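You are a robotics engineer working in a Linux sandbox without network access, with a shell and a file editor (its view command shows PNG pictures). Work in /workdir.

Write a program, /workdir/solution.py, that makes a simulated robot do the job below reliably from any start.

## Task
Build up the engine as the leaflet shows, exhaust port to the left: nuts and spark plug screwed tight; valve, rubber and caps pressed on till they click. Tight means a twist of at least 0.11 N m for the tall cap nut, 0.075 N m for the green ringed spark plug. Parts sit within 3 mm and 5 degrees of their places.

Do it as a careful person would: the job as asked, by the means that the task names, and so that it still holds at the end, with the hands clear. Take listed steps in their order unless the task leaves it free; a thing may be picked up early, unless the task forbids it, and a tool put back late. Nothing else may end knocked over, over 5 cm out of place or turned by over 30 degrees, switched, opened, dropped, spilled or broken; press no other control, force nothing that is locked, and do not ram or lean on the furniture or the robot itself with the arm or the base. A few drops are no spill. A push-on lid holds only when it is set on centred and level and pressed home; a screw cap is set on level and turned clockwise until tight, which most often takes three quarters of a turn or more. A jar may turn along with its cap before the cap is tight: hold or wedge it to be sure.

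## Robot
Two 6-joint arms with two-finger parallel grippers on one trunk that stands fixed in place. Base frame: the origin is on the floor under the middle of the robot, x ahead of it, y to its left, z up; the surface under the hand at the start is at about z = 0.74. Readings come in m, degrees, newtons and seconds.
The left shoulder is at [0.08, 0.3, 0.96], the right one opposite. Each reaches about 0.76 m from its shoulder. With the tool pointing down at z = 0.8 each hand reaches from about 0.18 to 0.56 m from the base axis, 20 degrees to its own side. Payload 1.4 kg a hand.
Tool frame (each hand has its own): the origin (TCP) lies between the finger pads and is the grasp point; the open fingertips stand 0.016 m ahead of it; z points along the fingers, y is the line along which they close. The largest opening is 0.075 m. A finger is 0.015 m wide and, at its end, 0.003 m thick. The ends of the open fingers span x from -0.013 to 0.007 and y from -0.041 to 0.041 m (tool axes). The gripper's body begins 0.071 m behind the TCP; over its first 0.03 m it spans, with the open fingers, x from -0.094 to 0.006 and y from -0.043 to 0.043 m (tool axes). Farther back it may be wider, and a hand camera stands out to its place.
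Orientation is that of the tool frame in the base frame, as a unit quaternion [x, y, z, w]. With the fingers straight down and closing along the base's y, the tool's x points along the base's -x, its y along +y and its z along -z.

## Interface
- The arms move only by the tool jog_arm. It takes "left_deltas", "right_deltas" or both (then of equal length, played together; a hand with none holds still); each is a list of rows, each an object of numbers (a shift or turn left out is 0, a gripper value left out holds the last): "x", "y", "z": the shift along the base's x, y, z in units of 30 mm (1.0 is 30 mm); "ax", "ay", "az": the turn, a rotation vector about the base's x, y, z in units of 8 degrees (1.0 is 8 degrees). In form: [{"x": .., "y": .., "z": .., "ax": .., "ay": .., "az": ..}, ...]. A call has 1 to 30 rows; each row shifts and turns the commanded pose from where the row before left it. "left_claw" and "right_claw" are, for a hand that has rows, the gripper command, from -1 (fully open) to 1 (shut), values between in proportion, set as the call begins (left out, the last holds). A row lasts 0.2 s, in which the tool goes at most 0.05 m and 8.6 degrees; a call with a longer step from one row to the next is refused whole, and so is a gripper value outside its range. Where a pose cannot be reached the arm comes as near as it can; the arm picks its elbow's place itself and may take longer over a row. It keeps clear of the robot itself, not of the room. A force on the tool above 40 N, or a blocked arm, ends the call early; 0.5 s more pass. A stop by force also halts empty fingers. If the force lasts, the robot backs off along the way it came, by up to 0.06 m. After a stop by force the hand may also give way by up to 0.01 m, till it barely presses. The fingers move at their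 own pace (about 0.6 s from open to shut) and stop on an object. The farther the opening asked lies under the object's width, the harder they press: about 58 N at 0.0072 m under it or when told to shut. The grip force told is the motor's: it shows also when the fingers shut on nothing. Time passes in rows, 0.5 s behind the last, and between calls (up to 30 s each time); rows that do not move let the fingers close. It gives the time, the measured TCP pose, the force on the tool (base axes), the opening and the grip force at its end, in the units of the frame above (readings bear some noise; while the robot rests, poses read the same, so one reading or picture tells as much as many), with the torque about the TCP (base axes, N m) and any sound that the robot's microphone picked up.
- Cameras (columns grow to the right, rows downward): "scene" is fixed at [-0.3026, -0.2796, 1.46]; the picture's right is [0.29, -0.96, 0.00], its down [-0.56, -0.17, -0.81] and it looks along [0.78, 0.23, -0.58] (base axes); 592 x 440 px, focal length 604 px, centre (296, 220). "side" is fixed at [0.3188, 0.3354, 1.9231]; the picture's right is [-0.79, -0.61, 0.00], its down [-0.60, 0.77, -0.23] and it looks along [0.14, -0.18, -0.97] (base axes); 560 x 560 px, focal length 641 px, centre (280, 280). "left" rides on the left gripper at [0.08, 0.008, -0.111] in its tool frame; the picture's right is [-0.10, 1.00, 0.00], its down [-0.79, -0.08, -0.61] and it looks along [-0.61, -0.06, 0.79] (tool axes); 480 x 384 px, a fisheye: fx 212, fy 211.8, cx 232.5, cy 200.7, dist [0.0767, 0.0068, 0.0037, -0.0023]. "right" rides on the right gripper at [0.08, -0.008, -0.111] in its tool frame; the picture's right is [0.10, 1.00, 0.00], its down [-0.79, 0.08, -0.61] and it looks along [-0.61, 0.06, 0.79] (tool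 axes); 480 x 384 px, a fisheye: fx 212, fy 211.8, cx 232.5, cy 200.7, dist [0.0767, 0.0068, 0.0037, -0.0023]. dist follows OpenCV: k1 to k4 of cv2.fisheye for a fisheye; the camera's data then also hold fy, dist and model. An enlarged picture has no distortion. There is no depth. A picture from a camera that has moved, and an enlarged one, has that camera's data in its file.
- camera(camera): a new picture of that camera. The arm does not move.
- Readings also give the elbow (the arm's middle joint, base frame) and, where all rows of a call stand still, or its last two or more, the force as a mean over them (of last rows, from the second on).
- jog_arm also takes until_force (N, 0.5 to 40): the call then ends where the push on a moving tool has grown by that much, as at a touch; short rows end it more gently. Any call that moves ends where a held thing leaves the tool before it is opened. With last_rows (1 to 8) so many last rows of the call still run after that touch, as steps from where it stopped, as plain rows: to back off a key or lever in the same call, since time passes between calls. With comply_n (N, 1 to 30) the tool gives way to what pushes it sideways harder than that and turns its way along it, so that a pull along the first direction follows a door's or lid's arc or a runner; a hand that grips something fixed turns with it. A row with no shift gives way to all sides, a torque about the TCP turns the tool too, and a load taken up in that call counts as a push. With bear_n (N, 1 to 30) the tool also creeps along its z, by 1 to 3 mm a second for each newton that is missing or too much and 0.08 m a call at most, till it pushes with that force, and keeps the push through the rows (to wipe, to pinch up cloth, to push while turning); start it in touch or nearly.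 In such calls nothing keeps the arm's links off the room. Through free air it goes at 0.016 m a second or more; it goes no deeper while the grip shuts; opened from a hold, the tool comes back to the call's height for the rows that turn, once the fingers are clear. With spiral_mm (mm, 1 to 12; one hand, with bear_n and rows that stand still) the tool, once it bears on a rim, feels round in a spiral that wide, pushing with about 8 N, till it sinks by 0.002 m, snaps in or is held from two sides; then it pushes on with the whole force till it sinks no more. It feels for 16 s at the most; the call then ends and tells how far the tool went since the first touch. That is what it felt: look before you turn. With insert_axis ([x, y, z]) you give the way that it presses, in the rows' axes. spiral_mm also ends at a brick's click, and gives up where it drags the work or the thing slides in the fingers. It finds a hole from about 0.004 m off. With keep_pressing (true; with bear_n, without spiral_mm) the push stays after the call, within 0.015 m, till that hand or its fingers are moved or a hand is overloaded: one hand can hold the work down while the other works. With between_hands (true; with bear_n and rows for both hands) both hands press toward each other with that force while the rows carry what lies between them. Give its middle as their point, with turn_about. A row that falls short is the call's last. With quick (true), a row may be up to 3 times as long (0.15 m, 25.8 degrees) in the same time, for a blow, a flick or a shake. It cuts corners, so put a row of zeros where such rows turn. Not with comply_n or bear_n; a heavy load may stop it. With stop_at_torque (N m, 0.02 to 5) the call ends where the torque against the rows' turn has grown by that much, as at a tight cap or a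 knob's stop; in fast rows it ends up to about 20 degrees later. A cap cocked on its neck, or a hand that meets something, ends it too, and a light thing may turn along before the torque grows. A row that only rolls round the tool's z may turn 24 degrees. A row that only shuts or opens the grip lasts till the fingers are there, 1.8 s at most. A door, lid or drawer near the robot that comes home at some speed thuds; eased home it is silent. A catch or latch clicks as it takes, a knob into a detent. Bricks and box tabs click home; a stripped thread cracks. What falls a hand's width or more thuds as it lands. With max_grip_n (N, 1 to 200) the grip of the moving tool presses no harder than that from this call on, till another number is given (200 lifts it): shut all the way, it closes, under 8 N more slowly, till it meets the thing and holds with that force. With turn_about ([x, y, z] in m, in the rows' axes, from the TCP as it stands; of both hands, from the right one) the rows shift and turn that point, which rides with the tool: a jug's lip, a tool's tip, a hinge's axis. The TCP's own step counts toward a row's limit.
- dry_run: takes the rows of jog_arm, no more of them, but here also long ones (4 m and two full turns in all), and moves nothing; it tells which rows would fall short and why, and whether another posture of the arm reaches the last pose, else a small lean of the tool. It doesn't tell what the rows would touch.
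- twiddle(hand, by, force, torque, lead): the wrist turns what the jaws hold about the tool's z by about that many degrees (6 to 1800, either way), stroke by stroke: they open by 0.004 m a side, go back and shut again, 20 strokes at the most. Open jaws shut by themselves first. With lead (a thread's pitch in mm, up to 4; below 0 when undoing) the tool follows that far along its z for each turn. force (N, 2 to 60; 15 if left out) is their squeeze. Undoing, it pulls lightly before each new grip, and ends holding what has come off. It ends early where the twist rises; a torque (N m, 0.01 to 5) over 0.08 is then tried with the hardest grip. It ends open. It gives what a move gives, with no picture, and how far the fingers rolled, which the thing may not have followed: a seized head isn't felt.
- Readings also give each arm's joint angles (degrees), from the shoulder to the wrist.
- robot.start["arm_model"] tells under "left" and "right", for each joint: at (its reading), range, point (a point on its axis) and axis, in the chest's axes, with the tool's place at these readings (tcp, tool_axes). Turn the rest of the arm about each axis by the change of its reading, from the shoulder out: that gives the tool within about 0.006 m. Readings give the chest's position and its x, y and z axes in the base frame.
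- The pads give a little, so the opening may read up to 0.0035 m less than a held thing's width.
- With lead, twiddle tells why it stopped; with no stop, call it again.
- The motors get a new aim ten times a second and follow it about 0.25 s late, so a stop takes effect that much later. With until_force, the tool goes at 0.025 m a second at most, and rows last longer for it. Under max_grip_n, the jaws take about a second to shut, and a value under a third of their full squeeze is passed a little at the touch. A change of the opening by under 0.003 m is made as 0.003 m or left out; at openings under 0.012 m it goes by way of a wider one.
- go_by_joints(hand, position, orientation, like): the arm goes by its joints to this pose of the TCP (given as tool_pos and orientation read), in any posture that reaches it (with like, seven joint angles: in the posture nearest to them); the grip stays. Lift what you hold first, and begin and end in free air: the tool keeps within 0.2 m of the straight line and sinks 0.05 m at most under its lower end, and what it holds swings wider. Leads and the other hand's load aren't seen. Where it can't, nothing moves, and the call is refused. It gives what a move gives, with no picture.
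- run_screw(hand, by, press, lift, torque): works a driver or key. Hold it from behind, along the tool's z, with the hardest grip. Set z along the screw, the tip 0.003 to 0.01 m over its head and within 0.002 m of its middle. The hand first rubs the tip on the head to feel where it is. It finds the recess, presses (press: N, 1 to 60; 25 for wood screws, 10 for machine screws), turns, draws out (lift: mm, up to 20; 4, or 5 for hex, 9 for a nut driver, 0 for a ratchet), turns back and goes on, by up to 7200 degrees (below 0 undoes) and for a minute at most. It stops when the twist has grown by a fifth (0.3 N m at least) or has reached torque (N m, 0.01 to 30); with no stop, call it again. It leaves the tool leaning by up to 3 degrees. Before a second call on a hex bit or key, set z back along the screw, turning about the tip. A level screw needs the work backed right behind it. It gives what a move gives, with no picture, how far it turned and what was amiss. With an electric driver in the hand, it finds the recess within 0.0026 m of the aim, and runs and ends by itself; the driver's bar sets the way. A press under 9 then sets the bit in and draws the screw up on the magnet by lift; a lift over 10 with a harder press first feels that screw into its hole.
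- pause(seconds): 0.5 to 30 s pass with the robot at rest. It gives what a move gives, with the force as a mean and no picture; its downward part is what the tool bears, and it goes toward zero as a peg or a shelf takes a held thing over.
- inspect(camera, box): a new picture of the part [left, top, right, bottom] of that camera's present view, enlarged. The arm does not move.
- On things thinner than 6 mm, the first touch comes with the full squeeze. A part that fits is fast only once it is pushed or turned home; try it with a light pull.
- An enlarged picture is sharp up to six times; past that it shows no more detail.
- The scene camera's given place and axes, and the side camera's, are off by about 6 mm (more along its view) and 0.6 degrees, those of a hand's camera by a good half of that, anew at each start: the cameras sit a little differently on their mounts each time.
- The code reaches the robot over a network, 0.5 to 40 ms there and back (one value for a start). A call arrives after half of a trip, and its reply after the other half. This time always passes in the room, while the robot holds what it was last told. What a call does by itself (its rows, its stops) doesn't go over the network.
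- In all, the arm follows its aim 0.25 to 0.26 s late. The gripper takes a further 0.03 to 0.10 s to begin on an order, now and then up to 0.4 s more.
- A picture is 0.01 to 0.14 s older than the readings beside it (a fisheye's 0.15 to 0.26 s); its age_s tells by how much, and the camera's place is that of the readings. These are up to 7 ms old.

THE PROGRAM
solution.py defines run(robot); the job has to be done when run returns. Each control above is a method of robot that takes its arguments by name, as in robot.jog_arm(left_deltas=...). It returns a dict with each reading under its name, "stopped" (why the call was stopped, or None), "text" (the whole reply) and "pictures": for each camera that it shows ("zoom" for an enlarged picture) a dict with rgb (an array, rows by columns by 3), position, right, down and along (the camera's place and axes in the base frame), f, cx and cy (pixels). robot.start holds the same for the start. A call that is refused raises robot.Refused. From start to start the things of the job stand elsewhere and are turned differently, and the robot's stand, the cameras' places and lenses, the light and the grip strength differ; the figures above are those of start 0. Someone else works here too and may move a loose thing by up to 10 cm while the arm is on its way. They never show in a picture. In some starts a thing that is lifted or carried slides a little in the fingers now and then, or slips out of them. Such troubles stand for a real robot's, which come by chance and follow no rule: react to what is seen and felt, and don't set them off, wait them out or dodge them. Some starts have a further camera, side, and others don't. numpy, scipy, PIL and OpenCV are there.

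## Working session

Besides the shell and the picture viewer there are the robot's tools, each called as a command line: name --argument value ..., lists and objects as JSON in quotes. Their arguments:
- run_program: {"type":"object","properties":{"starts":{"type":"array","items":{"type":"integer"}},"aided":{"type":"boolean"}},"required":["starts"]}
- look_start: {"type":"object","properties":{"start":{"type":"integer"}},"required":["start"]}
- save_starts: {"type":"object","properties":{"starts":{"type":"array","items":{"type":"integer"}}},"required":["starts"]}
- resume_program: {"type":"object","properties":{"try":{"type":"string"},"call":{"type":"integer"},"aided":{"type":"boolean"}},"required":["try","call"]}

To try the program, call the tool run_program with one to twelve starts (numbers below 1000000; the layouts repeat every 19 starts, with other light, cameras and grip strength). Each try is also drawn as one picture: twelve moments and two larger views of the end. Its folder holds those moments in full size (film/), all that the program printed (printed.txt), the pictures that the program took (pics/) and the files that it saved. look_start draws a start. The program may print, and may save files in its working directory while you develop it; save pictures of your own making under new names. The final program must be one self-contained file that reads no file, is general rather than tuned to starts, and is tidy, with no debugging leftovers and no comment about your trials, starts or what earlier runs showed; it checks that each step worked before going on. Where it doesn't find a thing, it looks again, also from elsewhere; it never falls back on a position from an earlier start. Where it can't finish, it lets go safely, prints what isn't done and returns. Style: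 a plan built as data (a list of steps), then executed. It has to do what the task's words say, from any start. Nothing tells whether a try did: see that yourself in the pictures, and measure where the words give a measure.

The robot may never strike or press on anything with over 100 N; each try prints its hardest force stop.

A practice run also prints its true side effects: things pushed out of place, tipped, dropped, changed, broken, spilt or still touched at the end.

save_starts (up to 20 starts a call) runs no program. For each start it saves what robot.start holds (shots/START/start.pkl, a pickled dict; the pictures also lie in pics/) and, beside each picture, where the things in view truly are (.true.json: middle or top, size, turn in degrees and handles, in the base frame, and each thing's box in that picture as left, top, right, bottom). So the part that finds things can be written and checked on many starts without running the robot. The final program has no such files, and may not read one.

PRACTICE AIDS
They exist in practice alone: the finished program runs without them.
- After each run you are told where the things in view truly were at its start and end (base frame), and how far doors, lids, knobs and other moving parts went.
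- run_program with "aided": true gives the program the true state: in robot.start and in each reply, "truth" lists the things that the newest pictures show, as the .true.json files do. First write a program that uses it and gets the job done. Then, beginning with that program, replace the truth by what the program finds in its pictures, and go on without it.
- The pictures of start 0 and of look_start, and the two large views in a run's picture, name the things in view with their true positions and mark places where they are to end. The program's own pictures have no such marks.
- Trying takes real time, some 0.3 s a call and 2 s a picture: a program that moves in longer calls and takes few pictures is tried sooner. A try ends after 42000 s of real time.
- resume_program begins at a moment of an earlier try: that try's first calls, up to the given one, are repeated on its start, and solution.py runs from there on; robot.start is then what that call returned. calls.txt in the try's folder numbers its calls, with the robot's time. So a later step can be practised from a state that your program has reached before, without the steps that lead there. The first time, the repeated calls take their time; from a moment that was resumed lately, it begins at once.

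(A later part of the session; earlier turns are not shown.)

```bash
cd /workdir; cat src/h_skills.py dev/harness.py dev/lay9.py dev/exp12.py dev/off.py dev/build.py dev/mont.py
```

```text
# ---------------------------------------------------------------- handling parts

class Hands(Eyes):
    """Taking parts up and bringing them to their places."""

    def examine(self, arm, part, slack=0.012):
        """Find a resting part again in a close picture. Tells how well it matches there."""
        view, covers = arm.picture(part.centre(), part.shape.radius + slack), self.covers(arm)
        start, results = part.T.copy(), []
        pixels = slack / view.pixel_size(part.centre())
        shrink = max(2, round(pixels / 20))
        motions = [about(part.centre(), rot(Z * a * DEG)) for a in (0, -6, 6, -12, 12)]
        for _, motion in guesses(view, part, covers, motions, round(pixels / shrink), shrink, keep=2):
            centre = apply(start, part.shape.middle)
            part.T = motion @ start
            spot = view.on_level(view.project(part.centre()), centre[2])
            part.T = shifted(about(centre, rot(Z * rotvec(motion[:3, :3])[2])) @ start, spot - centre)
            part.doubt((0.005, 0.005, 0.002), (1.5 * DEG, 1.5 * DEG, 8 * DEG), np.eye(3))
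            fit([(view, part)], [part], covers, reach=14)
            results.append((fit([(view, part)], [part], covers)[0][0], part.T.copy()))
        match, part.T = max(results, key=lambda result: result[0])
        trace('examine', part.name, match, gap(start, part.T)[:3] * 1000, gap(start, part.T)[3:] / DEG)
        show(view, [part], 'examine')
        if match < 0.6:
            part.T = start
        return match

    def examine_load(self, arm):
        """Find how the part sits in the fingers. Tells how well it matches."""
        part = arm.load
        view, start = arm.picture(part.centre(), part.shape.radius + 0.008), part.T.copy()
        part.doubt((0.002, 0.0006, 0.002), (2 * DEG, 5 * DEG, 3 * DEG), arm.hand.T[:3, :3])
        fit([(view, part)], [part], reach=20)
        match = fit([(view, part)], [part])[0][0]
        trace('load', part.name, match, gap(start, part.T)[:3] * 1000, gap(start, part.T)[3:] / DEG, 'sd', np.sqrt(np.diag(part.spread))[:3] * 1000)
        show(view, [part], 'load')
        return match

    def take(self, move, part):
        arm, grasp, opening = move.arm, move.grasp, move.opening
        arm.other.park()
        arm.jaws(opening)
        rise = HOVER * exit_way(part.T @ grasp)
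        arm.travel(arm.postures(shifted(part.T @ grasp, rise))[0], rest=3)
        if self.examine(arm, part) < 0.6:
            raise Trouble(f"the {part.name} is not where it was")
        goal = part.T @ grasp
        arm.glide(shifted(goal, rise * 0.6), rest=0)
        arm.glide(shifted(goal, rise * 0.03), step=0.006)
        arm.settle(goal)
        arm.jaws(0, part.kind.grip, rows=7)
        trace('grip', arm.opening * 1000, arm.reply[arm.side + '_grasp_force'])
        part.hand_over(arm.hand)
        arm.load = part
        part.T[1, 3] -= apply(part.T, move.centre)[1]
        arm.glide(shifted(arm.hand.T, rise), step=0.008, rest=3)
        self.examine_load(arm)

    def marks(self):
        return [self.engine, self.tips] + [body for body in self.room.bodies if getattr(body, "fitted", False)]

    def orient(self, arm, point):
        """Learn from a wide picture of the engine where the hand is. Gives the view."""
        view = arm.picture((point + self.place(30, 0, 70)) / 2, 0.11)
        arm.hand.doubt(0.003, 0.01)
        fit([(view, body) for body in self.marks()], [arm.hand], self.covers(arm), reach=12)
        arm.learn()
        return view

    def watch(self, arm, mouth, path):
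        """Bring the other arm's camera to where it sees a mouth from the side. Tells whether it got there."""
        part, point = arm.load, mouth[:3, 3]
        hand = Frame(shifted(mouth, 3 * MM * Z) @ inv(part.T))
        bodies = [Body(body.name, body.shape, body.T, hand) for body in arm.cover()]
        bodies += [body for body in self.room.bodies if body is not part]
        ahead = heading(point - apply(hand.T, arm.mount[:3, 3]))
        held = Body(part.name, part.shape, part.T, hand)

        def want(eyes):
            way = point - eyes
            return 4 * np.cos(np.arctan2(way[:, 1], way[:, 0]) - ahead) ** 2

        def sees(eye):
            points = apply(held.world(), part.shape.outline(apply(inv(held.world()), eye))[0])
            points = points[thinned(len(points), 200)]
            points = points[unhidden(eye, points, [held], held)]
            return unhidden(eye, points, bodies).mean() > 0.3 and unhidden(eye, point[None] + 1.5 * MM * Z, bodies[:4])[0]

        return arm.other.face(point, (0.19, 0.3), (10, 42), want, sees, path)

    def line_up(self, arm, point, watched):
        """Find in close pictures how the load stands to the engine. Tells how well the load matches."""
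        part, marks, arms = arm.load, self.marks(), [arm, arm.other][:1 + watched]
        start = arm.hand.T.copy(), part.T.copy()
        radius = max(0.04, part.shape.radius + 0.005)
        views = [one.picture((point + part.centre()) / 2, radius) for one in arms]
        free = [arm.hand.doubt(0.001, 0.003), arm.other.hand.doubt(0.0005, 0.001)]
        free += [part.doubt((0.002, 0.0006, 0.002), (1 * DEG, 3 * DEG, 2 * DEG), arm.hand.T[:3, :3])]
        free += [body.doubt(0.3 * MM, 0.4 * DEG) for body in marks[2:]]
        covers = self.covers(arm) + arm.cover()
        fit([(view, body) for view in views for body in marks], free, covers, reach=8)
        fit([(view, part) for view in views], [part], covers, reach=22)
        results = fit([(view, body) for body in [part] + marks for view in views], free, covers, reach=5)
        trace('line up', np.array(results[:3 * len(views)]).T[0], gap(start[0], arm.hand.T)[:3] * 1000, 'part', gap(start[1], part.T)[:3] * 1000, 'sd', np.sqrt(np.diag(part.spread))[:3] * 1000)
        for view in views:
            show(view, [part] + marks, 'line up', covers)
        for one in arms:
            one.learn()
        return min(match for match, _ in results[:len(views)])

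    def insert(self, arm, mouth, depth, width=0.015):
        """Bring the load over the pose at which it enters its place, and lower it so deep."""
        part = arm.load

        def tool(height):
            return shifted(mouth(), height * Z) @ inv(part.T)

        watched = self.watch(arm, mouth(), arm.postures(np.array([tool(h) for h in (0.04, 0.0, -0.06)]))[0])
        trace('watched', watched)
        if watched:
            self.orient(arm.other, mouth()[:3, 3])
        for attempt in range(6):
            self.orient(arm, mouth()[:3, 3])
            self.examine_load(arm)
            arm.glide(tool(6 * MM), step=0.005)
            for count in range(12):
                self.line_up(arm, mouth()[:3, 3], watched)
                point = part.world()[:3, 3]
                way, error = arm.sinking(point), gap(part.world(), mouth())
                height = -error[2]
                miss = error[:3] - way * error[2] / way[2]
                error[:3] = miss + way * (height - np.clip(height, 2.5 * MM, 5 * MM)) / -way[2]
                weights = np.diag([1, 1, 1, 0.025, 0.025, width])
                weights[:3, :3] -= 0.6 * np.outer(way, way)
                trace('off', miss[:2] * 1000, 'height', height * 1000, error[3:] / DEG)
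                if norm(weights @ error) < (0.7 + 0.04 * count) * MM:
                    break
                arm.nudge_by(error, point, weights)
            arm.sink(point, height + depth)
            self.line_up(arm, mouth()[:3, 3], watched)
            error = gap(mouth(), part.world())
            trace('lowered', error * np.repeat([1000, 1 / DEG], 3))
            if error[2] < -depth / 2 and norm(error[:2]) < 2.5 * MM:
                return
            arm.glide(tool(12 * MM), step=0.005)
        raise Trouble(f"the {part.name} does not go on")

    def release(self, arm, margin=3 * MM, rise=HOVER):
        part = arm.load
        arm.play([arm.q] * 2)
        arm.jaws(min(arm.opening + 2 * margin + 1.5 * MM, MOST_OPEN), rows=4)
        part.hand_over(None)
        arm.load = None
        arm.glide(shifted(arm.hand.T, rise * exit_way(arm.hand.T)), step=0.006)

    def put_down(self, arm, T):
        """Set the load on the bench."""
        part = arm.load
        arm.travel(arm.postures(shifted(T, 0.025 * Z) @ inv(part.T))[0])
        arm.glide(shifted(T, 4 * MM * Z) @ inv(part.T), step=0.007, rest=0)
        arm.glide(shifted(T, -4 * MM * Z) @ inv(part.T), step=0.002)
        trace('put down', gap(T, part.world()) * np.repeat([1000, 1 / DEG], 3))
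        self.release(arm, 5 * MM)
        part.T = pose((*part.T[:2, 3], T[2, 3]), T[:3, :3])
import pickle,time,traceback,glob,os,sys
np.set_printoptions(precision=2,suppress=True,linewidth=170)
QUIET=set()
def trace(tag,*a):
    if tag.strip() not in QUIET: print(tag,*[f'{x:.2f}' if isinstance(x,float) else x for x in a])
def record(tag,arm,path):
    with open('moves.pkl','ab') as f: pickle.dump((tag,arm.side,path[-4:],arm.q,arm.aim,arm.linkage.weight(arm.q),arm.load.name if arm.load else None,np.r_[arm.reply[arm.side+'_ft_force'],arm.reply[arm.side+'_ft_torque']]),f)
class Counted:
    def __init__(s,robot): s.robot=robot;s.start=robot.start;s.Refused=robot.Refused;s.n=0;s.last=robot.start;s.log=[]
    def __getattr__(s,k):
        f=getattr(s.robot,k)
        def call(**a):
            s.n+=1;r=f(**a)
            if 't' in r: s.last=r
            with open('replies.txt','a') as o: o.write(f"{s.n} {k} {({x:(len(y) if x.endswith('deltas') else y) for x,y in a.items()})} stopped={r.get('stopped')} | "+' / '.join(l for l in r['text'].split('\n') if not l.startswith(('left_','right_','chest')))+'\n')
            return r
        return call
def _named():
    g={k:v for k,v in globals().items() if isinstance(v,(type,Shape)) or callable(v) and getattr(v,'__module__',None)==__name__ or type(v).__name__=='Kind'}
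    for k,v in list(g.items()):
        if type(v).__name__=='Kind': g[k+'.shape']=v.shape
    g.update({f'F{k}':v for k,v in FINGERS.items()})
    return g
def checkpoint(state,label=''):
    names={id(v):k for k,v in _named().items()};names[id(ROBOT)]='ROBOT'
    class P(pickle.Pickler):
        def persistent_id(s,o): return names.get(id(o))
    r=ROBOT.last
    with open(f"ck_{r['t']:.1f}_{ROBOT.n}.pkl",'wb') as f:
        pickle.dump((np.r_[r['left_tool_pos'],r['right_tool_pos']],ROBOT.n),f);P(f).dump(state)
    print(f"CK call {ROBOT.n} t {r['t']:.0f} cpu {time.process_time():.0f} {label}")
def load_ck(path,robot=None):
    names=_named();names['ROBOT']=robot
    class U(pickle.Unpickler):
        def persistent_load(s,k): return names[k]
    with open(path,'rb') as f:
        n=pickle.load(f)[1];return U(f).load(),n
def restore():
    r=ROBOT.start
    if r['t']==0: return None
    here=np.r_[r['left_tool_pos'],r['right_tool_pos']]
    files=[f for f in sorted(glob.glob("/workdir/runs/*/ck_*.pkl"),reverse=True) if abs(float(f.split('ck_')[1].split('_')[0])-r['t'])<3+r['t']*.01]
    best=min(files,key=lambda f:round(norm(pickle.load(open(f,'rb'))[0]-here)*1000+.2*abs(float(f.split('ck_')[1].split('_')[0])-r['t']),1))
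    state,ROBOT.n=load_ck(best,ROBOT);print('resumed',best,r['t'],(pickle.load(open(best,'rb'))[0]-here)*1000)
    if 'upgrade' in globals(): upgrade(state)
    for a in state.arms: a.read(r)
    return state
def pack(view,**kw):
    a=view.arm
    return dict(rgb=cv2.imencode('.png',view.rgb)[1],f=view.f,cx=view.centre[0]+.5,cy=view.centre[1]+.5,hand=view.frame.parent.T.copy(),mount=view.frame.T.copy(),
        side=a.side,opening=a.opening,q=a.q.copy(),oq=a.other.q.copy(),ohand=a.other.hand.T.copy(),oopening=a.other.opening,**kw)
def show(view,bodies,name='',covers=()):
    im=(255*(view.rgb[...,::-1]/255.)**(1/1.3)).astype(np.uint8).copy()
    for k,b in enumerate(bodies):
        n,p,a=visible(view,b,covers,250,border=0)
        for u,v in view.project(apply(b.world(),p)): cv2.circle(im,(int(round(u*4)),int(round(v*4))),3,[(0,255,0),(255,255,0),(255,0,255),(0,255,255)][k%4],-1,cv2.LINE_AA,2)
    cv2.putText(im,f'{ROBOT.n} {name}',(4,14),0,.5,(0,255,255),1);cv2.imwrite(f'v{ROBOT.n:04d}_{len(glob.glob(f"v{ROBOT.n:04d}*"))}.jpg',im)
def run(robot):
    global ROBOT
    ROBOT=Counted(robot);out=sys.stdout;sys.stdout=open('log.txt','w',buffering=1)
    try: script(ROBOT,restore())
    except Exception: traceback.print_exc(file=sys.stdout)
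    sys.stdout.close();sys.stdout=out;print(''.join(open('log.txt').readlines()[-3:])[-400:])
def setup9(e):
    E=e.engine.T;yaw=heading(E[:3,0])
    def up(x,y,a=0,z=0): return pose(e.place(x,y,z),rot(Z*a*DEG))
    def lie(x,y,z,h,roll=0,tilt=90): return pose(e.place(x,y,z),rot(Z*h*DEG)@rot(Y*tilt*DEG)@rot(Z*roll*DEG))
    board=Body('board',board_shape(),up(8.5,-154.8,yaw/DEG));rack=Body('rack',rack_shape(),up(-273.9,-154.3,yaw/DEG-15.5))
    fixed=[board,rack,Body('block',block_shape(),up(331.2,8.9,yaw/DEG)),Body('leaflet',leaflet_shape(),up(-181.5,220.4,yaw/DEG-4.2))]
    P=dict(oil=Part(OIL_CAP,up(221.4,-80.4)),rubber=Part(RUBBER,up(329.7,-136.9)),valve=Part(VALVE,up(164.9,181.4,66.6)),
      plug=Part(PLUG,lie(130.6,110.2,10.6,-115,30)),cap=Part(PLUG_CAP,lie(216.2,-1.1,10.6,-133)),n0=Part(NUT,lie(197.3,-195.3,6.7,99,30)),
      n1=Part(NUT,board.T@pose((.025,.015,.008))),d0=Part(DOWEL,up(280.4,-82)),d1=Part(DOWEL,up(-145,175)),
      green=Part(BASE_GASKET,up(-215.2,-170.6,-105,14)),copper=Part(HEAD_GASKET,up(-330.6,-138.9,-105,14)),barrel=Part(BARREL,up(-202.9,20.2,92.3)),
      head=Part(HEAD,pose((.511,.3,TABLE),rot(Z*-16*DEG))),n2=Part(NUT,lie(14,-99,6.7,0,30)),n3=Part(NUT,lie(-33,-109,18,0,30,115)))
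    for k,(x,y) in enumerate(WASHER_RIBS): P[f'w{k}']=Part(WASHER,board.T@pose((x*MM,y*MM,.015)))
    e.__class__=Hands;e.tips=Body('tips',stud_tips_shape(),np.eye(4),e.engine)
    for a in e.arms: a.linkage.__dict__.update({k:v for k,v in Linkage(pickle.load(open('/workdir/shots/9/start.pkl','rb')),a.side).__dict__.items() if k in('signs','zeros')})
    e.room.bodies=[e.engine]+fixed+list(P.values());e.P=P
def plan(e,part,T,sides=(0,1),rise=.035,extra=None,skip=()):
    t0=time.process_time();arms=[e.arms[k] for k in sides]
    moves,c=plan_moves(arms,part,[Station(arm,part,T,rise,False,extra,skip) for arm in arms])
    print('plan',part.name,'cost %.2f'%c,'cpu %.1f'%(time.process_time()-t0),[(m.arm.side,'lean %.0f'%(angle(m.grasp[:3,2],-Z)/DEG*np.sign(-m.grasp[2,0])),round(m.opening*1000),apply(inv(e.engine.T),m.goal[:3,3]).round(2).tolist(),round(m.goal[2,2],1).item()) for m in moves])
    return moves
def said(r): return ' / '.join(l for l in r['text'].split('\n') if not l.startswith(('left','right','chest')))+f" stopped={r['stopped']}"

def bring(e,part,seat,mouth,low,sides=(0,1),extra=None,src=None,parent=None):
    """seat: pose in parent (mm height of mouth and of the lowest held pose above the seat)"""
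    parent=parent or e.engine
    while True:
        m=plan(e,part,shifted(parent.world()@seat,low*MM*Z),sides,rise=(mouth-low)*MM+.02,extra=extra)[0];arm=m.arm
        e.take(m,part)
        if m.final: break
        e.put_down(arm,m.goal);e.examine(arm,part)
    S=inv(parent.world())@shifted(m.goal,-low*MM*Z);at_=lambda h:shifted(parent.world()@S,h*MM*Z)
    arm.travel(arm.postures(at_(mouth+18)@inv(part.T))[0],rest=3)
    e.S=S
    return arm,at_
def seated(e,part,T):
    part.parent=e.engine;part.T=inv(e.engine.T)@T;part.fitted=True
def F(arm): return np.array(arm.reply[arm.side+'_ft_force'])
def ipose(x,y,z,a=0): return pose(np.array([x,y,z])*MM,rot(Z*a*DEG))
def steep(P): return 2*(1+P[...,2,2])
def G6(a,b): return gap(a,b)*np.repeat([1000,1/DEG],3)
def press(e,arm,at_,forces=(5,10,15,20,25,30,35)):
    part=arm.load;pt=part.world()[:3,3]
    for f in forces:
        lead=arm.leaning(-Z*f,pt);arm.play([arm.q+lead]*3)
        print(f,'pos',G6(at_(0),part.world()),F(arm),said(arm.reply))
        if 'heard' in arm.reply['text']: break
    arm.play([arm.q+lead/2,arm.q,arm.q]);arm.play([arm.q]*2)
def finish(e,arm,at_,label,**k):
    part=arm.load;e.release(arm,**k);part.T=at_(0);e.examine(arm,part);print('END',G6(at_(0),part.world()));seated(e,part,at_(0));checkpoint(e,label)

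def upgrade(e):
    for a in e.arms:
        if not hasattr(a,'slack'): a.slack=np.zeros(6);a.boost=np.full(6,1.1)
    for b in e.room.bodies:
        if hasattr(b,'kind'): b.shape=b.kind.shape
def script(robot,e):
    P=e.P
    part=P['rubber'];arm,at_=bring(e,part,ipose(0,0,34),10,0,extra=steep,parent=P['valve'])
    e.insert(arm,lambda:at_(10),7*MM)
    arm.jaws(0,200,rows=3);press(e,arm,at_);finish(e,arm,at_,'rubber')
    for name,(x,y) in zip(('d0','d1'),STUDS):
        part=P[name];arm,at_=bring(e,part,ipose(x,y,87),STUD_TOP-87,6)
        e.insert(arm,lambda:at_(STUD_TOP-87),7*MM)
        print(arm.glide(at_(6)@inv(part.T),step=.006),G6(at_(0),part.world()),F(arm))
        finish(e,arm,at_,name,rise=.1,margin=1.5*MM)
import glob,sys,os,pickle
os.environ['OMP_NUM_THREADS']='1'
import __main__
G=__main__.__dict__
def boot(*extra):
    for f in sorted(glob.glob('/workdir/src/[a-z]_*.py'))+['/workdir/dev/harness.py']+['/workdir/dev/'+x for x in extra]: exec(compile(open(f).read(),f,'exec'),G)
class Fake:
    class Refused(Exception): pass
    n=0
    def __init__(s,n=9): s.start=pickle.load(open(f'/workdir/shots/{n}/start.pkl','rb'))
def ck(pattern,n=9):
    G['ROBOT']=Fake(n);return G['load_ck'](sorted(glob.glob(f'/workdir/runs/{pattern}'))[-1],G['ROBOT'])[0]
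def why(arm,q,opening,skip=()):
    np=G['np'];hand=G['carried'](arm.linkage.true(q)[2],G['hand_balls'](opening)).reshape(-1,4);limbs=arm.limb_balls(q)[...,3:,:].reshape(-1,4);out=[]
    for b in arm.room.bodies+[arm.room.trunk]:
        if b in skip: continue
        for nm,B in (('hand',hand),('limb',limbs)):
            d=b.shape.distance(G['apply'](G['inv'](b.world()),B[:,:3]))-B[:,3];k=d.argmin()
            if d[k]<.005: out.append((b.name,nm,round(float(d[k])*1000,1),(G['hand_balls'](opening)[k%len(G['hand_balls'](opening))]*1000).round() if nm=='hand' else k))
    return out
def explain(arm,part,T,rise=.04):
    np=G['np'];s=G['Station'](arm,part,part.T,.035,True);t=G['Station'](arm,part,T,rise,False)
    ok=np.isfinite(s.costs).any(1)&np.isfinite(t.costs).any(1);print(part.name,arm.side,'reach src',np.isfinite(s.costs).sum(),'dst',np.isfinite(t.costs).sum(),'both',ok.sum())
    for h in np.flatnonzero(ok)[:14]:
        print(' hold',h,'lean %.0f'%(G['angle'](part.kind.holds[h][:3,2],-G['Z'])/G['DEG']))
        for nm,st in (('src',s),('dst',t)):
            for sp in np.flatnonzero(np.isfinite(st.costs[h]))[:2]: print('    ',nm,sp,why(arm,st.q[h,sp],part.kind.widths[h]+.006,[part]))
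import sys,glob
parts=sorted(glob.glob('/workdir/src/[a-z]_*.py'))
s=''.join(open(f).read() for f in parts)
for f in sys.argv[1:]: s+='\n'+open(f).read()
compile(s,'solution.py','exec')
open('/workdir/solution.py','w').write(s)
import sys,cv2,numpy as np
def mont(ims,cols,out='/tmp/a.png',scale=1,gain=1):
    ims=[cv2.imread(i) if isinstance(i,str) else i for i in ims]
    h=max(i.shape[0] for i in ims);w=max(i.shape[1] for i in ims)
    W=np.zeros((h*((len(ims)+cols-1)//cols),w*cols,3),np.uint8)
    for k,i in enumerate(ims):
        if i.ndim==2: i=cv2.cvtColor(i,cv2.COLOR_GRAY2BGR)
        W[k//cols*h:k//cols*h+i.shape[0],k%cols*w:k%cols*w+i.shape[1]]=i
    if gain!=1: W=(255*(W/255.)**(1/gain)).astype(np.uint8)
    if scale!=1: W=cv2.resize(W,None,fx=scale,fy=scale,interpolation=cv2.INTER_AREA if scale<1 else cv2.INTER_CUBIC)
    cv2.imwrite(out,W)
if __name__=='__main__':
    mont(sys.argv[3:],int(sys.argv[1]),scale=float(sys.argv[2]),gain=1.3)
```

```bash
cd /workdir; cat dev/exp5.py dev/lib.py dev/an5.py; ls runs; ls shots/9 shots/9/pics; cat runs/027_start9/log.txt | head -80
```

```text
def run(robot):
    e=Eyes(robot);out=dict(start={k:v for k,v in robot.start.items() if k!='pictures'},views=[])
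    try:
        e.get_bearings();print('bearings',e.arms[0].reply['t'],e.arms[1].reply['t'],len(e.sightings),time.process_time())
        cells=apply(e.engine.T,level(np.array(list(itertools.product(np.arange(-.52,.51,.025),np.arange(-.25,.3,.025)))),.01))
        loc=apply(inv(e.engine.T),cells)
        cells=cells[(cells[:,0]>.16)&(e.engine.shape.distance(loc)>.012)&~((loc[:,0]<.0)&(loc[:,1]>.2))]
        wanted=np.full(len(cells),2.);tries=np.zeros(len(cells))
        near=np.linalg.norm(cells[:,None]-cells,axis=2)
        for rnd in range(12):
            w=wanted*(tries<2)*(wanted>0)
            if w.sum()<3: break
            k=np.argmax(((near<.2)@w)*(w>0));target=cells[k];tries[near[k]<.06]+=1
            arm=min(e.arms,key=lambda a:norm(a.linkage.foot-target));arm.other.park()
            if not arm.face(target,far=(.33,.45),rise=(45,90),sees=lambda eye:not e.engine.shape.hides(apply(inv(e.engine.T),eye),apply(inv(e.engine.T),target[None]),.005)[0]): print('no view',target);continue
            probe=View(dict(rgb=np.zeros((480,600,3),np.uint8),f=220,cx=300,cy=230),Frame(arm.mount,arm.hand))
            way=probe.eye()-cells;far=np.linalg.norm(way,axis=1)
            covers=e.covers(arm)+arm.fingers+[arm.palm]
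            ok=probe.inside(probe.project(cells))&(far<.55)&(way[:,2]/far>.6)&unhidden(probe,cells,covers)&(wanted>0)
            for t in range(8):
                gain=(near<.1)@(ok*1.)
                j=np.argmax(gain*ok)
                if not ok.any() or (gain[j]<8 and t): break
                v=arm.picture(cells[ok&(near[j]<.1)].mean(0),.11);got=ok&v.inside(v.project(cells),25)
                wanted[got]-=1;ok&=~got;ok[j]=False;out['views'].append(pack(v,stop=rnd))
        print('survey',rnd,len(out['views']),(wanted==2).sum(),(wanted==1).sum(),arm.reply['t'],time.process_time())
    except Exception: traceback.print_exc()
    out.update(engine=e.engine.T,errors=[a.linkage.errors for a in e.arms],mounts=[a.mount for a in e.arms],sightings=[(s[0] is e.arms[1].linkage,)+s[1:] for s in e.sightings])
    pickle.dump(out,open('data.pkl','wb'))
import glob,pickle,sys,os,time,json
for _f in sorted(glob.glob('/workdir/src/[a-z]_*.py')): exec(compile(open(_f).read(),_f,'exec'))
from mont import mont
np.set_printoptions(precision=2,suppress=True,linewidth=170)
def trace(*a): print(*a)
def campose(P): return pose(P['position'],cv2.Rodrigues(cv2.Rodrigues(np.c_[P['right'],P['down'],P['along']])[0])[0])
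def draw(view,bodies,covers=(),most=3000,scale=1,gain=1.3,img=None,col=None):
    im=(255*(view.rgb[...,::-1]/255.)**(1/gain)).astype(np.uint8).copy() if img is None else img
    if scale!=1 and img is None: im=cv2.resize(im,None,fx=scale,fy=scale,interpolation=cv2.INTER_CUBIC)
    for k,b in enumerate(bodies):
        n,p,a=visible(view,b,covers,most,border=0)
        for u,v in (view.project(apply(b.world(),p))+.5)*scale-.5:
            cv2.circle(im,(int(round(u*4)),int(round(v*4))),3,col or [(0,255,0),(255,255,0),(255,0,255),(0,255,255)][k%4],-1,cv2.LINE_AA,2)
    return im
class Frozen:
    """keeps sample counts fixed while shape parameters vary"""
    def __init__(s,builder): s.b=builder;s.counts=None
    def __call__(s,p,fresh=False):
        old=Shape.count
        if fresh or s.counts is None:
            s.counts=[]
            def c(self,l,least=1): n=old(self,l,least);s.counts.append(n);return n
        else:
            it=iter(s.counts)
            def c(self,l,least=1): return next(it)
        Shape.count=c
        try: return s.b(p)
        finally: Shape.count=old
def shape_fit(builder,p,names,items,rounds=((10,3),(6,1.5),(4,1),(4,.8)),most=1200,prior=5.,refit=True):
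    """items: (pairs, free, covers); bodies that use the shape have .fitme=True"""
    F=Frozen(builder);p=dict(p)
    for reach,sig in rounds:
        S=F(p,True);alt=[F({**p,k:p[k]+.002}) for k in names];m=len(names)
        H=np.eye(m)/prior**2;g=np.zeros(m);rms=[]
        for pairs,free,covers in items:
            for v,b in pairs:
                if getattr(b,'fitme',0): b.shape=S
            if refit: fit(pairs,free,covers,reach=reach)
            n=6*len(free);A=np.zeros((n+m,n+m));r=np.zeros(n+m)
            for v,b in pairs:
                t=Trace(v,b,covers,reach,most)
                if not len(t.points): continue
                e,bel=t.match(sig);w=bel/(bel+.25)/max(sig,1)**2
                J=np.c_[t.jacobian(free),np.zeros((len(e),m))]
                if getattr(b,'fitme',0):
                    T=b.world();eye=apply(inv(T),v.eye());sl=t.pull()[1]@T[:3,:3]
                    for k,a in enumerate(alt): J[:,n+k]=np.sum((a.outline(eye)[0][t.numbers]-t.points)*sl,1)/.002
                A+=J.T@(J*w[:,None]);r+=J.T@(w*e);rms.append(np.sqrt((w*e*e).sum()/(w.sum()+1e-9)))
            for k,f in enumerate(free):
                o=slice(6*k,6*k+6);A[o,o]+=f.info;r[o]-=f.info@between(f.prior,f.T)
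            K=np.linalg.solve(A[:n,:n],np.c_[A[:n,n:],r[:n]]) if n else np.zeros((0,m+1))
            H+=A[n:,n:]-A[n:,:n]@K[:,:-1];g+=r[n:]-A[n:,:n]@K[:,-1]
        d=np.linalg.solve(H,g)
        for k,x in zip(names,d): p[k]+=x
    S=F(p,True)
    for pairs,free,covers in items:
        for v,b in pairs:
            if getattr(b,'fitme',0): b.shape=S
    print('rms %.2f'%np.mean(rms),', '.join('%s=%.2f'%(k,p[k]) for k in names))
    return p
def undist(P,f=260,n=(560,480)):
    u,v=np.meshgrid(np.arange(n[0])+.5,np.arange(n[1])+.5);c=np.array([n[0]/2,n[1]*.62])
    K=np.array([[P['f'],0,P['cx']-.5],[0,P['fy'],P['cy']-.5],[0,0,1]])
    m=cv2.fisheye.distortPoints(np.dstack([(u-c[0])/f,(v-c[1])/f]).reshape(1,-1,2),K,P['dist']).reshape(n[1],n[0],2).astype(np.float32)
    return dict(P,rgb=cv2.remap(P['rgb'],m,None,cv2.INTER_CUBIC),f=f,cx=c[0],cy=c[1])
def unpack(d):
    hand=Frame(d['hand']);v=View(dict(rgb=cv2.imdecode(d['rgb'],1),f=d['f'],cx=d['cx'],cy=d['cy']),Frame(d['mount'],hand));v.d=d
    def cov(h,op): return [Body("finger", shape, pose((0, side * op / 2, 0)), h, 1.2 * MM) for side, shape in FINGERS.items()]+[Body("palm", PALM, np.eye(4), h, 3 * MM)]
    v.covers=cov(hand,d['opening']);v.others=cov(Frame(d['ohand']),d['oopening']);return v
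def ortho(views,E,cell=.8,z=0.004,xr=(-570,520),yr=(-270,320)):
    xs=np.arange(*xr,cell);ys=np.arange(yr[1],yr[0],-cell)
    G=apply(E,np.stack(np.broadcast_arrays(xs[None,:]*MM,ys[:,None]*MM,z),-1));out=np.zeros(G.shape,np.uint8);best=np.zeros(G.shape[:2])
    for v in views:
        px=v.project(G);way=v.eye()-G;sc=v.inside(px)*way[...,2]/np.sum(way*way,-1)
        m=sc>best;im=cv2.remap(v.rgb[...,::-1].copy(),px.astype(np.float32),None,cv2.INTER_LINEAR);out[m]=im[m];best[m]=sc[m]
    return (255*(out/255.)**(1/1.3)).astype(np.uint8)
import pickle,sys,glob,numpy as np
np.set_printoptions(precision=2,suppress=True,linewidth=170);D=np.pi/180
R=[]
for p in sys.argv[1:]:
  for g in glob.glob(p):
    f=open(g+'/moves.pkl','rb')
    try:
        while 1: R.append(pickle.load(f))
    except EOFError: pass
for side in ('right','left'):
  for j in range(6):
    A=[]
    for tag,s,path,q,aim,w,load,F in R:
        if s!=side or len(path)<3: continue
        v=(path[-1,j]-path[-2,j])/D;tot=(path[-1,j]-path[0,j])/D
        if abs(v)>.12 and abs(tot)>.5: A.append((np.sign(v),abs(v),w[j],(aim[j]-q[j])/D,(q[j]-path[-1,j])/D))
    A=np.array(A)
    if len(A)<5: continue
    X=np.c_[A[:,0],A[:,0]*abs(A[:,2]),np.ones(len(A)),A[:,2],A[:,0]*np.minimum(A[:,1],2)]
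    c=np.linalg.solve(X.T@X+.01*np.eye(5),X.T@A[:,3]);print(side,j,len(A),'lead=',c,'res %.2f'%np.std(A[:,3]-X@c),'err along %.2f sd %.2f'%(np.mean(A[:,4]*A[:,0]),np.std(A[:,4]*A[:,0])),'w',A[:,2].min().round(1),A[:,2].max().round(1))
002_start0
003_start0
005_start0
005_start11
005_start13
005_start14
005_start16
005_start2
005_start37
005_start4
006_start27
006_start9
007_start2
008_start27
008_start28
008_start9
009_start0
010_start1
010_start9
011_start9
012_start9
013_start0
013_start9
014_start0
014_start9
015_start9
016_start9
017_start9
018_start9
019_start9
020_start9
021_start9
022_start9
023_start9
024_start9
025_start9
026_start9
027_start9
shots/9:
pics
start.pkl

shots/9/pics:
000_left.json
000_left.png
000_left.true.json
000_right.json
000_right.png
000_right.true.json
000_scene.json
000_scene.png
000_scene.true.json
000_side.json
000_side.png
000_side.true.json
resumed /workdir/runs/024_start9/ck_153.9_132.pkl 152.0 [ -0.2  -0.3   0.1  -2.7  -3.7 -15. ]
plan rubber cost 0.20 cpu 0.1 [('right', 'lean 8', 51, [0.09, 0.0, 0.1], 1.0)]
examine rubber 0.91 [ 0.96 -0.65  1.25] [-0.66 -0.11 13.05]
settle [ 0.54 -0.13  0.02  0.07 -0.05 -0.08]
grip 35.20 30.30
load rubber 0.96 [-0.49 -0.02 -0.48] [ 0.03 -0.11 -0.02] sd [0.51 0.23 0.58]
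watched True
load rubber 0.94 [-0.   -0.03  0.16] [ 0.02  0.27 -0.  ] sd [0.51 0.23 0.58]
line up [0.96 0.76 0.45 0.34 0.   0.  ] [ 1.01 -1.08 -2.44] part [ 0.97 -0.01 -1.46] sd [0.18 0.1  0.2 ]
off [2.59 1.53] height 0.57 [-0.66  0.07  0.29]
   step [ 0.    0.   -0.54  0.    0.    1.05] share [ nan  nan 0.89  nan  nan 0.76] boost [1.1 1.1 1.1 1.1 1.1 1.1]
line up [0.94 0.38 0.71 0.36 0.   0.  ] [-0.02 -1.24  0.41] part [-0.15 -0.05  0.21] sd [0.16 0.09 0.18]
off [-1.61  1.21] height 5.14 [-0.34  1.25  1.14]
   step [ 0.37  0.    0.    0.    0.   -2.05] share [0.97  nan  nan  nan  nan 1.  ] boost [1.1 1.1 1.1 1.1 1.1 1.1]
line up [0.95 0.34 0.79 0.38 0.   0.  ] [-0.81  0.68  1.29] part [-0.47  0.06  0.65] sd [0.14 0.08 0.16]
off [-0.17 -0.75] height 5.84 [ 0.2   1.16 -1.45]
   step [ 0.    0.13  0.    0.    0.   -0.72] share [ nan 0.71  nan  nan  nan 0.99] boost [1.1 1.1 1.1 1.1 1.1 1.1]
line up [0.95 0.41 0.77 0.39 0.   0.  ] [-0.57 -0.44  0.96] part [ 0.22 -0.04 -0.17] sd [0.14 0.08 0.16]
off [-0.09 -0.46] height 6.14 [-0.01  1.17 -2.2 ]
   step [ 0.    0.18  0.    0.    0.   -0.3 ] share [ nan 3.14  nan  nan  nan 0.98] boost [1.1 1.1 1.1 1.1 1.1 1.1]
line up [0.95 0.38 0.77 0.39 0.   0.  ] [ 0.77  0.1  -0.22] part [ 0.45 -0.03 -0.72] sd [0.14 0.08 0.16]
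off [-0.25 -0.48] height 2.42 [ 0.18  0.42 -2.6 ]
   step [ 0.    0.    0.    0.    0.   -0.31] share [ nan  nan  nan  nan  nan 1.28] boost [1.1  0.97 1.1  1.1  1.1  1.1 ]
line up [0.95 0.36 0.85 0.38 0.   0.  ] [ 0.17  0.01 -0.09] part [-0.34  0.06  0.49] sd [0.14 0.08 0.16]
off [-0.89 -0.24] height 1.84 [ 0.17  0.36 -3.03]
   step [-0.17 -0.3   0.38  0.    0.    1.99] share [0.3  0.05 1.76  nan  nan 0.93] boost [1.1  0.97 1.1  1.1  1.1  1.1 ]
line up [0.95 0.34 0.81 0.38 0.   0.  ] [ 0.11 -0.94  0.03] part [-0.22  0.03  0.32] sd [0.16 0.09 0.18]
off [0.85 0.27] height -1.07 [ 0.2  -0.16 -1.14]
   step [-0.13 -0.48  0.    0.    0.    1.58] share [0.75 0.18  nan  nan  nan 0.89] boost [1.24 1.09 0.97 1.1  1.1  1.1 ]
line up [0.96 0.33 0.84 0.38 0.   0.  ] [-0.1  -0.05  0.11] part [-0.1  -0.04  0.19] sd [0.16 0.09 0.19]
off [0.36 0.23] height -0.62 [0.08 0.02 0.4 ]
   step [ 0.   -0.42  0.    0.    0.    0.31] share [ nan 0.04  nan  nan  nan 0.96] boost [1.24 1.24 0.97 1.1  1.1  1.1 ]
line up [0.95 0.35 0.82 0.38 0.   0.  ] [ 0.05 -0.07 -0.11] part [ 0.12  0.01 -0.19] sd [0.16 0.09 0.19]
off [0.3  0.16] height -0.39 [0.27 0.11 0.91]
   step [ 0.   -0.39  0.    0.    0.    0.  ] share [ nan 1.89  nan  nan  nan  nan] boost [1.24 1.4  0.97 1.1  1.1  1.1 ]
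line up [0.96 0.33 0.81 0.38 0.   0.  ] [ 0.03 -0.07 -0.34] part [ 0.05 -0.   -0.13] sd [0.16 0.09 0.18]
off [0.18 0.32] height 4.38 [0.3 0.8 0.9]
line up [0.94 0.35 0.85 0.39 0.   0.  ] [ 0.03 -0.27  0.46] part [ 0.19  0.01 -0.25] sd [0.16 0.09 0.18]
lowered [-1.33 -0.19 -4.46 -0.65  0.48 -1.06]
5 pos [-1.49 -0.16  2.63 -0.63  0.76 -1.08] [0.2 0.2 4.6] t: 192.2 / stops so far: 1, the hardest at 48 N stopped=None
10 pos [-1.68 -0.18  1.88 -0.67  0.85 -1.05] [-0.1  0.6  7.5] t: 193.3 / stops so far: 1, the hardest at 48 N stopped=None
15 pos [-1.74 -0.2   0.7  -0.69  0.93 -1.05] [-1.  -0.6 13.1] t: 194.5 / stops so far: 1, the hardest at 48 N stopped=None
20 pos [-1.65 -0.85 -0.49 -0.8   0.97 -1.1 ] [ 0.1  0.5 18.9] t: 195.6 / stops so far: 1, the hardest at 48 N stopped=None
25 pos [-2.36 -0.65 -3.78 -0.74  1.13 -1.11] [-0.1  0.1 23. ] t: 196.8 / heard: snap, snap / stops so far: 1, the hardest at 48 N stopped=None
examine rubber 0.90 [-0.44 -0.48  0.01] [ -0.87   0.16 -11.72]
END [ -0.44  -0.48   0.01  -0.87   0.16 -11.72]
CK call 191 t 204 cpu 3 rubber
plan dowel cost 1.02 cpu 0.2 [('right', 'lean 48', 24, [0.03, 0.03, 0.09], 1.0)]
examine dowel 0.91 [3.17 0.4  2.79] [-0.49 -0.68 -0.11]
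settle [ 0.7  -0.7  -0.89 -0.   -0.03 -0.05]
   step [ 0.5   0.    0.    0.    1.1  -0.59] share [0.71  nan  nan  nan 0.65 1.3 ] boost [1.24 1.23 0.97 1.1  1.1  1.1 ]
settle [-0.41  0.15 -0.47  0.4   0.03 -0.18]
grip 9.00 36.70
load dowel 0.94 [ 0.18 -0.21 -0.79] [ 0.45  0.63 -1.11] sd [1.08 0.38 0.16]
watched True
load dowel 0.93 [ 0.12 -0.05 -0.11] [-0.23 -0.45  0.47] sd [1.07 0.38 0.17]
line up [0.81 0.83 0.78 0.9  0.92 0.84] [ 0.12  0.24 -0.23] part [ 1.43  0.91 -1.33] sd [0.48 0.2  0.06]
off [1.34 2.18] height 2.22 [ 3.25 -0.81  0.3 ]
   step [-0.68  0.5   0.   -0.7  -2.61  0.  ] share [1.07 1.55  nan 0.7  0.94  nan] boost [1.24 1.23 0.97 1.1  1.1  1.1 ]
line up [0.95 0.96 0.99 0.92 0.95 0.86] [ 0.24 -2.09  0.08] part [-1.21 -1.03  0.88] sd [0.37 0.18 0.06]
off [-0.72  2.15] height -0.11 [ 0.27 -2.93  0.95]
   step [ 0.   -0.39  0.36  0.   -1.12 -2.59] share [ nan 0.09 0.69  nan 0.8  0.91] boost [1.24 1.23 0.97 1.1  1.1  1.1 ]
line up [0.94 0.94 0.98 0.93 0.97 0.86] [-0.14 -0.6  -0.15] part [-0.48  0.    0.69] sd [0.41 0.18 0.08]
off [-0.94  0.67] height -0.04 [-2.33  0.92 -1.84]
   step [ 0.82 -0.76  0.    0.    2.37  1.8 ] share [1.02 0.85  nan  nan 0.81 0.82] boost [1.24 1.39 0.97 1.1  1.1  1.1 ]
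line up [0.95 0.94 0.93 0.9  0.91 0.87] [-0.41 -0.02 -0.2 ] part [-0.52  0.04  0.65] sd [0.4  0.19 0.07]
off [ 0.66 -1.97] height 1.75 [-0.45  0.69 -0.83]
   step [-0.24  0.    0.    0.    0.    0.  ] share [0.71  nan  nan  nan  nan  nan] boost [1.24 1.39 0.97 1.1  1.1  1.1 ]
line up [0.96 0.91 0.97 0.9  0.97 0.87] [ 0.16 -1.2   0.08] part [-0.02  0.07  0.14] sd [0.4  0.19 0.08]
off [-0.28  0.76] height 1.61 [-0.9   1.21 -0.59]
   step [ 0.    0.    0.    0.   -0.26  0.  ] share [ nan  nan  nan  nan 0.63  nan] boost [1.24 1.39 0.97 1.1  1.1  1.1 ]
line up [0.96 0.97 0.96 0.91 0.91 0.87] [-0.43  0.57  0.06] part [ 0.03 -0.11 -0.07] sd [0.4  0.2  0.08]
off [ 0.13 -0.14] height 1.93 [-1.07  0.88 -0.61]
line up [0.92 0.9  0.95 0.94 0.99 0.85] [0.2  0.56 0.76] part [ 0.71  0.25 -0.64] sd [0.44 0.2  0.06]
lowered [-0.63 -0.02 -7.09 -2.17  0.43  0.9 ]
None [ 0.39  1.56  7.97  0.05 -0.46  0.52] [1.1 0.6 4. ]
examine dowel 0.89 [0.47 1.64 0.83] [ 0.76 -0.57 11.99]
END [ 0.47  1.64  0.83  0.76 -0.57 11.99]
CK call 232 t 250 cpu 5 d0
plan dowel cost 2.01 cpu 0.0 [('left', 'lean 48', 24, [-0.03, -0.03, 0.09], 1.0)]
```

View /workdir/start0/pics/000_side.png

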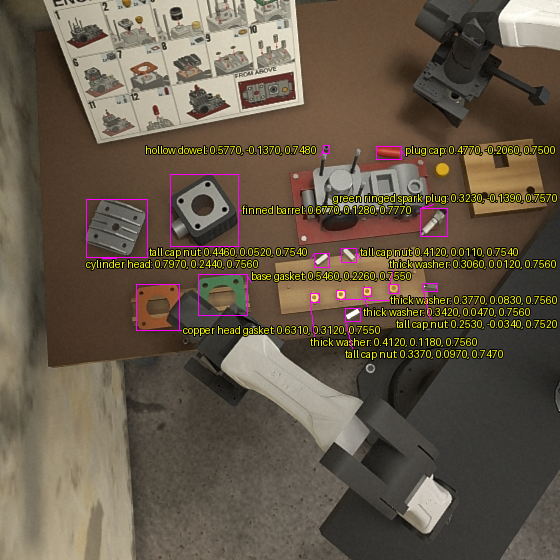

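```bash
cd /workdir/runs/027_start9; ls v*.jpg | head -12; python3 ../../dev/mont.py 2 0.8 $(ls v*.jpg | sed -n '4,5p'); cat /workdir/shots/9/pics/000_side.true.json | head -c 900
```

```text
v0136_0.jpg
v0141_0.jpg
v0146_0.jpg
v0149_0.jpg
v0149_1.jpg
v0152_0.jpg
v0152_1.jpg
v0155_0.jpg
v0155_1.jpg
v0158_0.jpg
v0158_1.jpg
v0161_0.jpg
{"time_s": 0.0, "things": [{"name": "base gasket", "centre": [0.32, 0.125, 0.755], "size": [0.086, 0.086, 0.002], "yaw": -105.0, "tilt": 0, "foot_top_z": [0.754, 0.755], "box": [171, 324, 225, 376]}, {"name": "copper head gasket", "centre": [0.351, 0.241, 0.755], "size": [0.08, 0.08, 0.002], "yaw": -105.0, "tilt": 0, "foot_top_z": [0.754, 0.755], "box": [102, 321, 153, 369]}, {"name": "finned barrel", "centre": [0.511, 0.103, 0.777], "size": [0.115, 0.094, 0.074], "yaw": 93.0, "tilt": 0, "foot_top_z": [0.74, 0.814], "box": [151, 204, 225, 276]}, {"name": "cylinder head", "centre": [0.511, 0.3, 0.756], "size": [0.094, 0.094, 0.032], "yaw": -16.0, "tilt": 0, "foot_top_z": [0.74, 0.772], "box": [62, 239, 115, 295]}, {"name": "hollow dowel", "centre": [0.662, 0.052, 0.748], "size": [0.01, 0.01, 0.016], "yaw": -68.0, "tilt": 0, "foot_top_z": [0.74, 0.756], "box": [204, 165, 210, 174]}, {"name
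```

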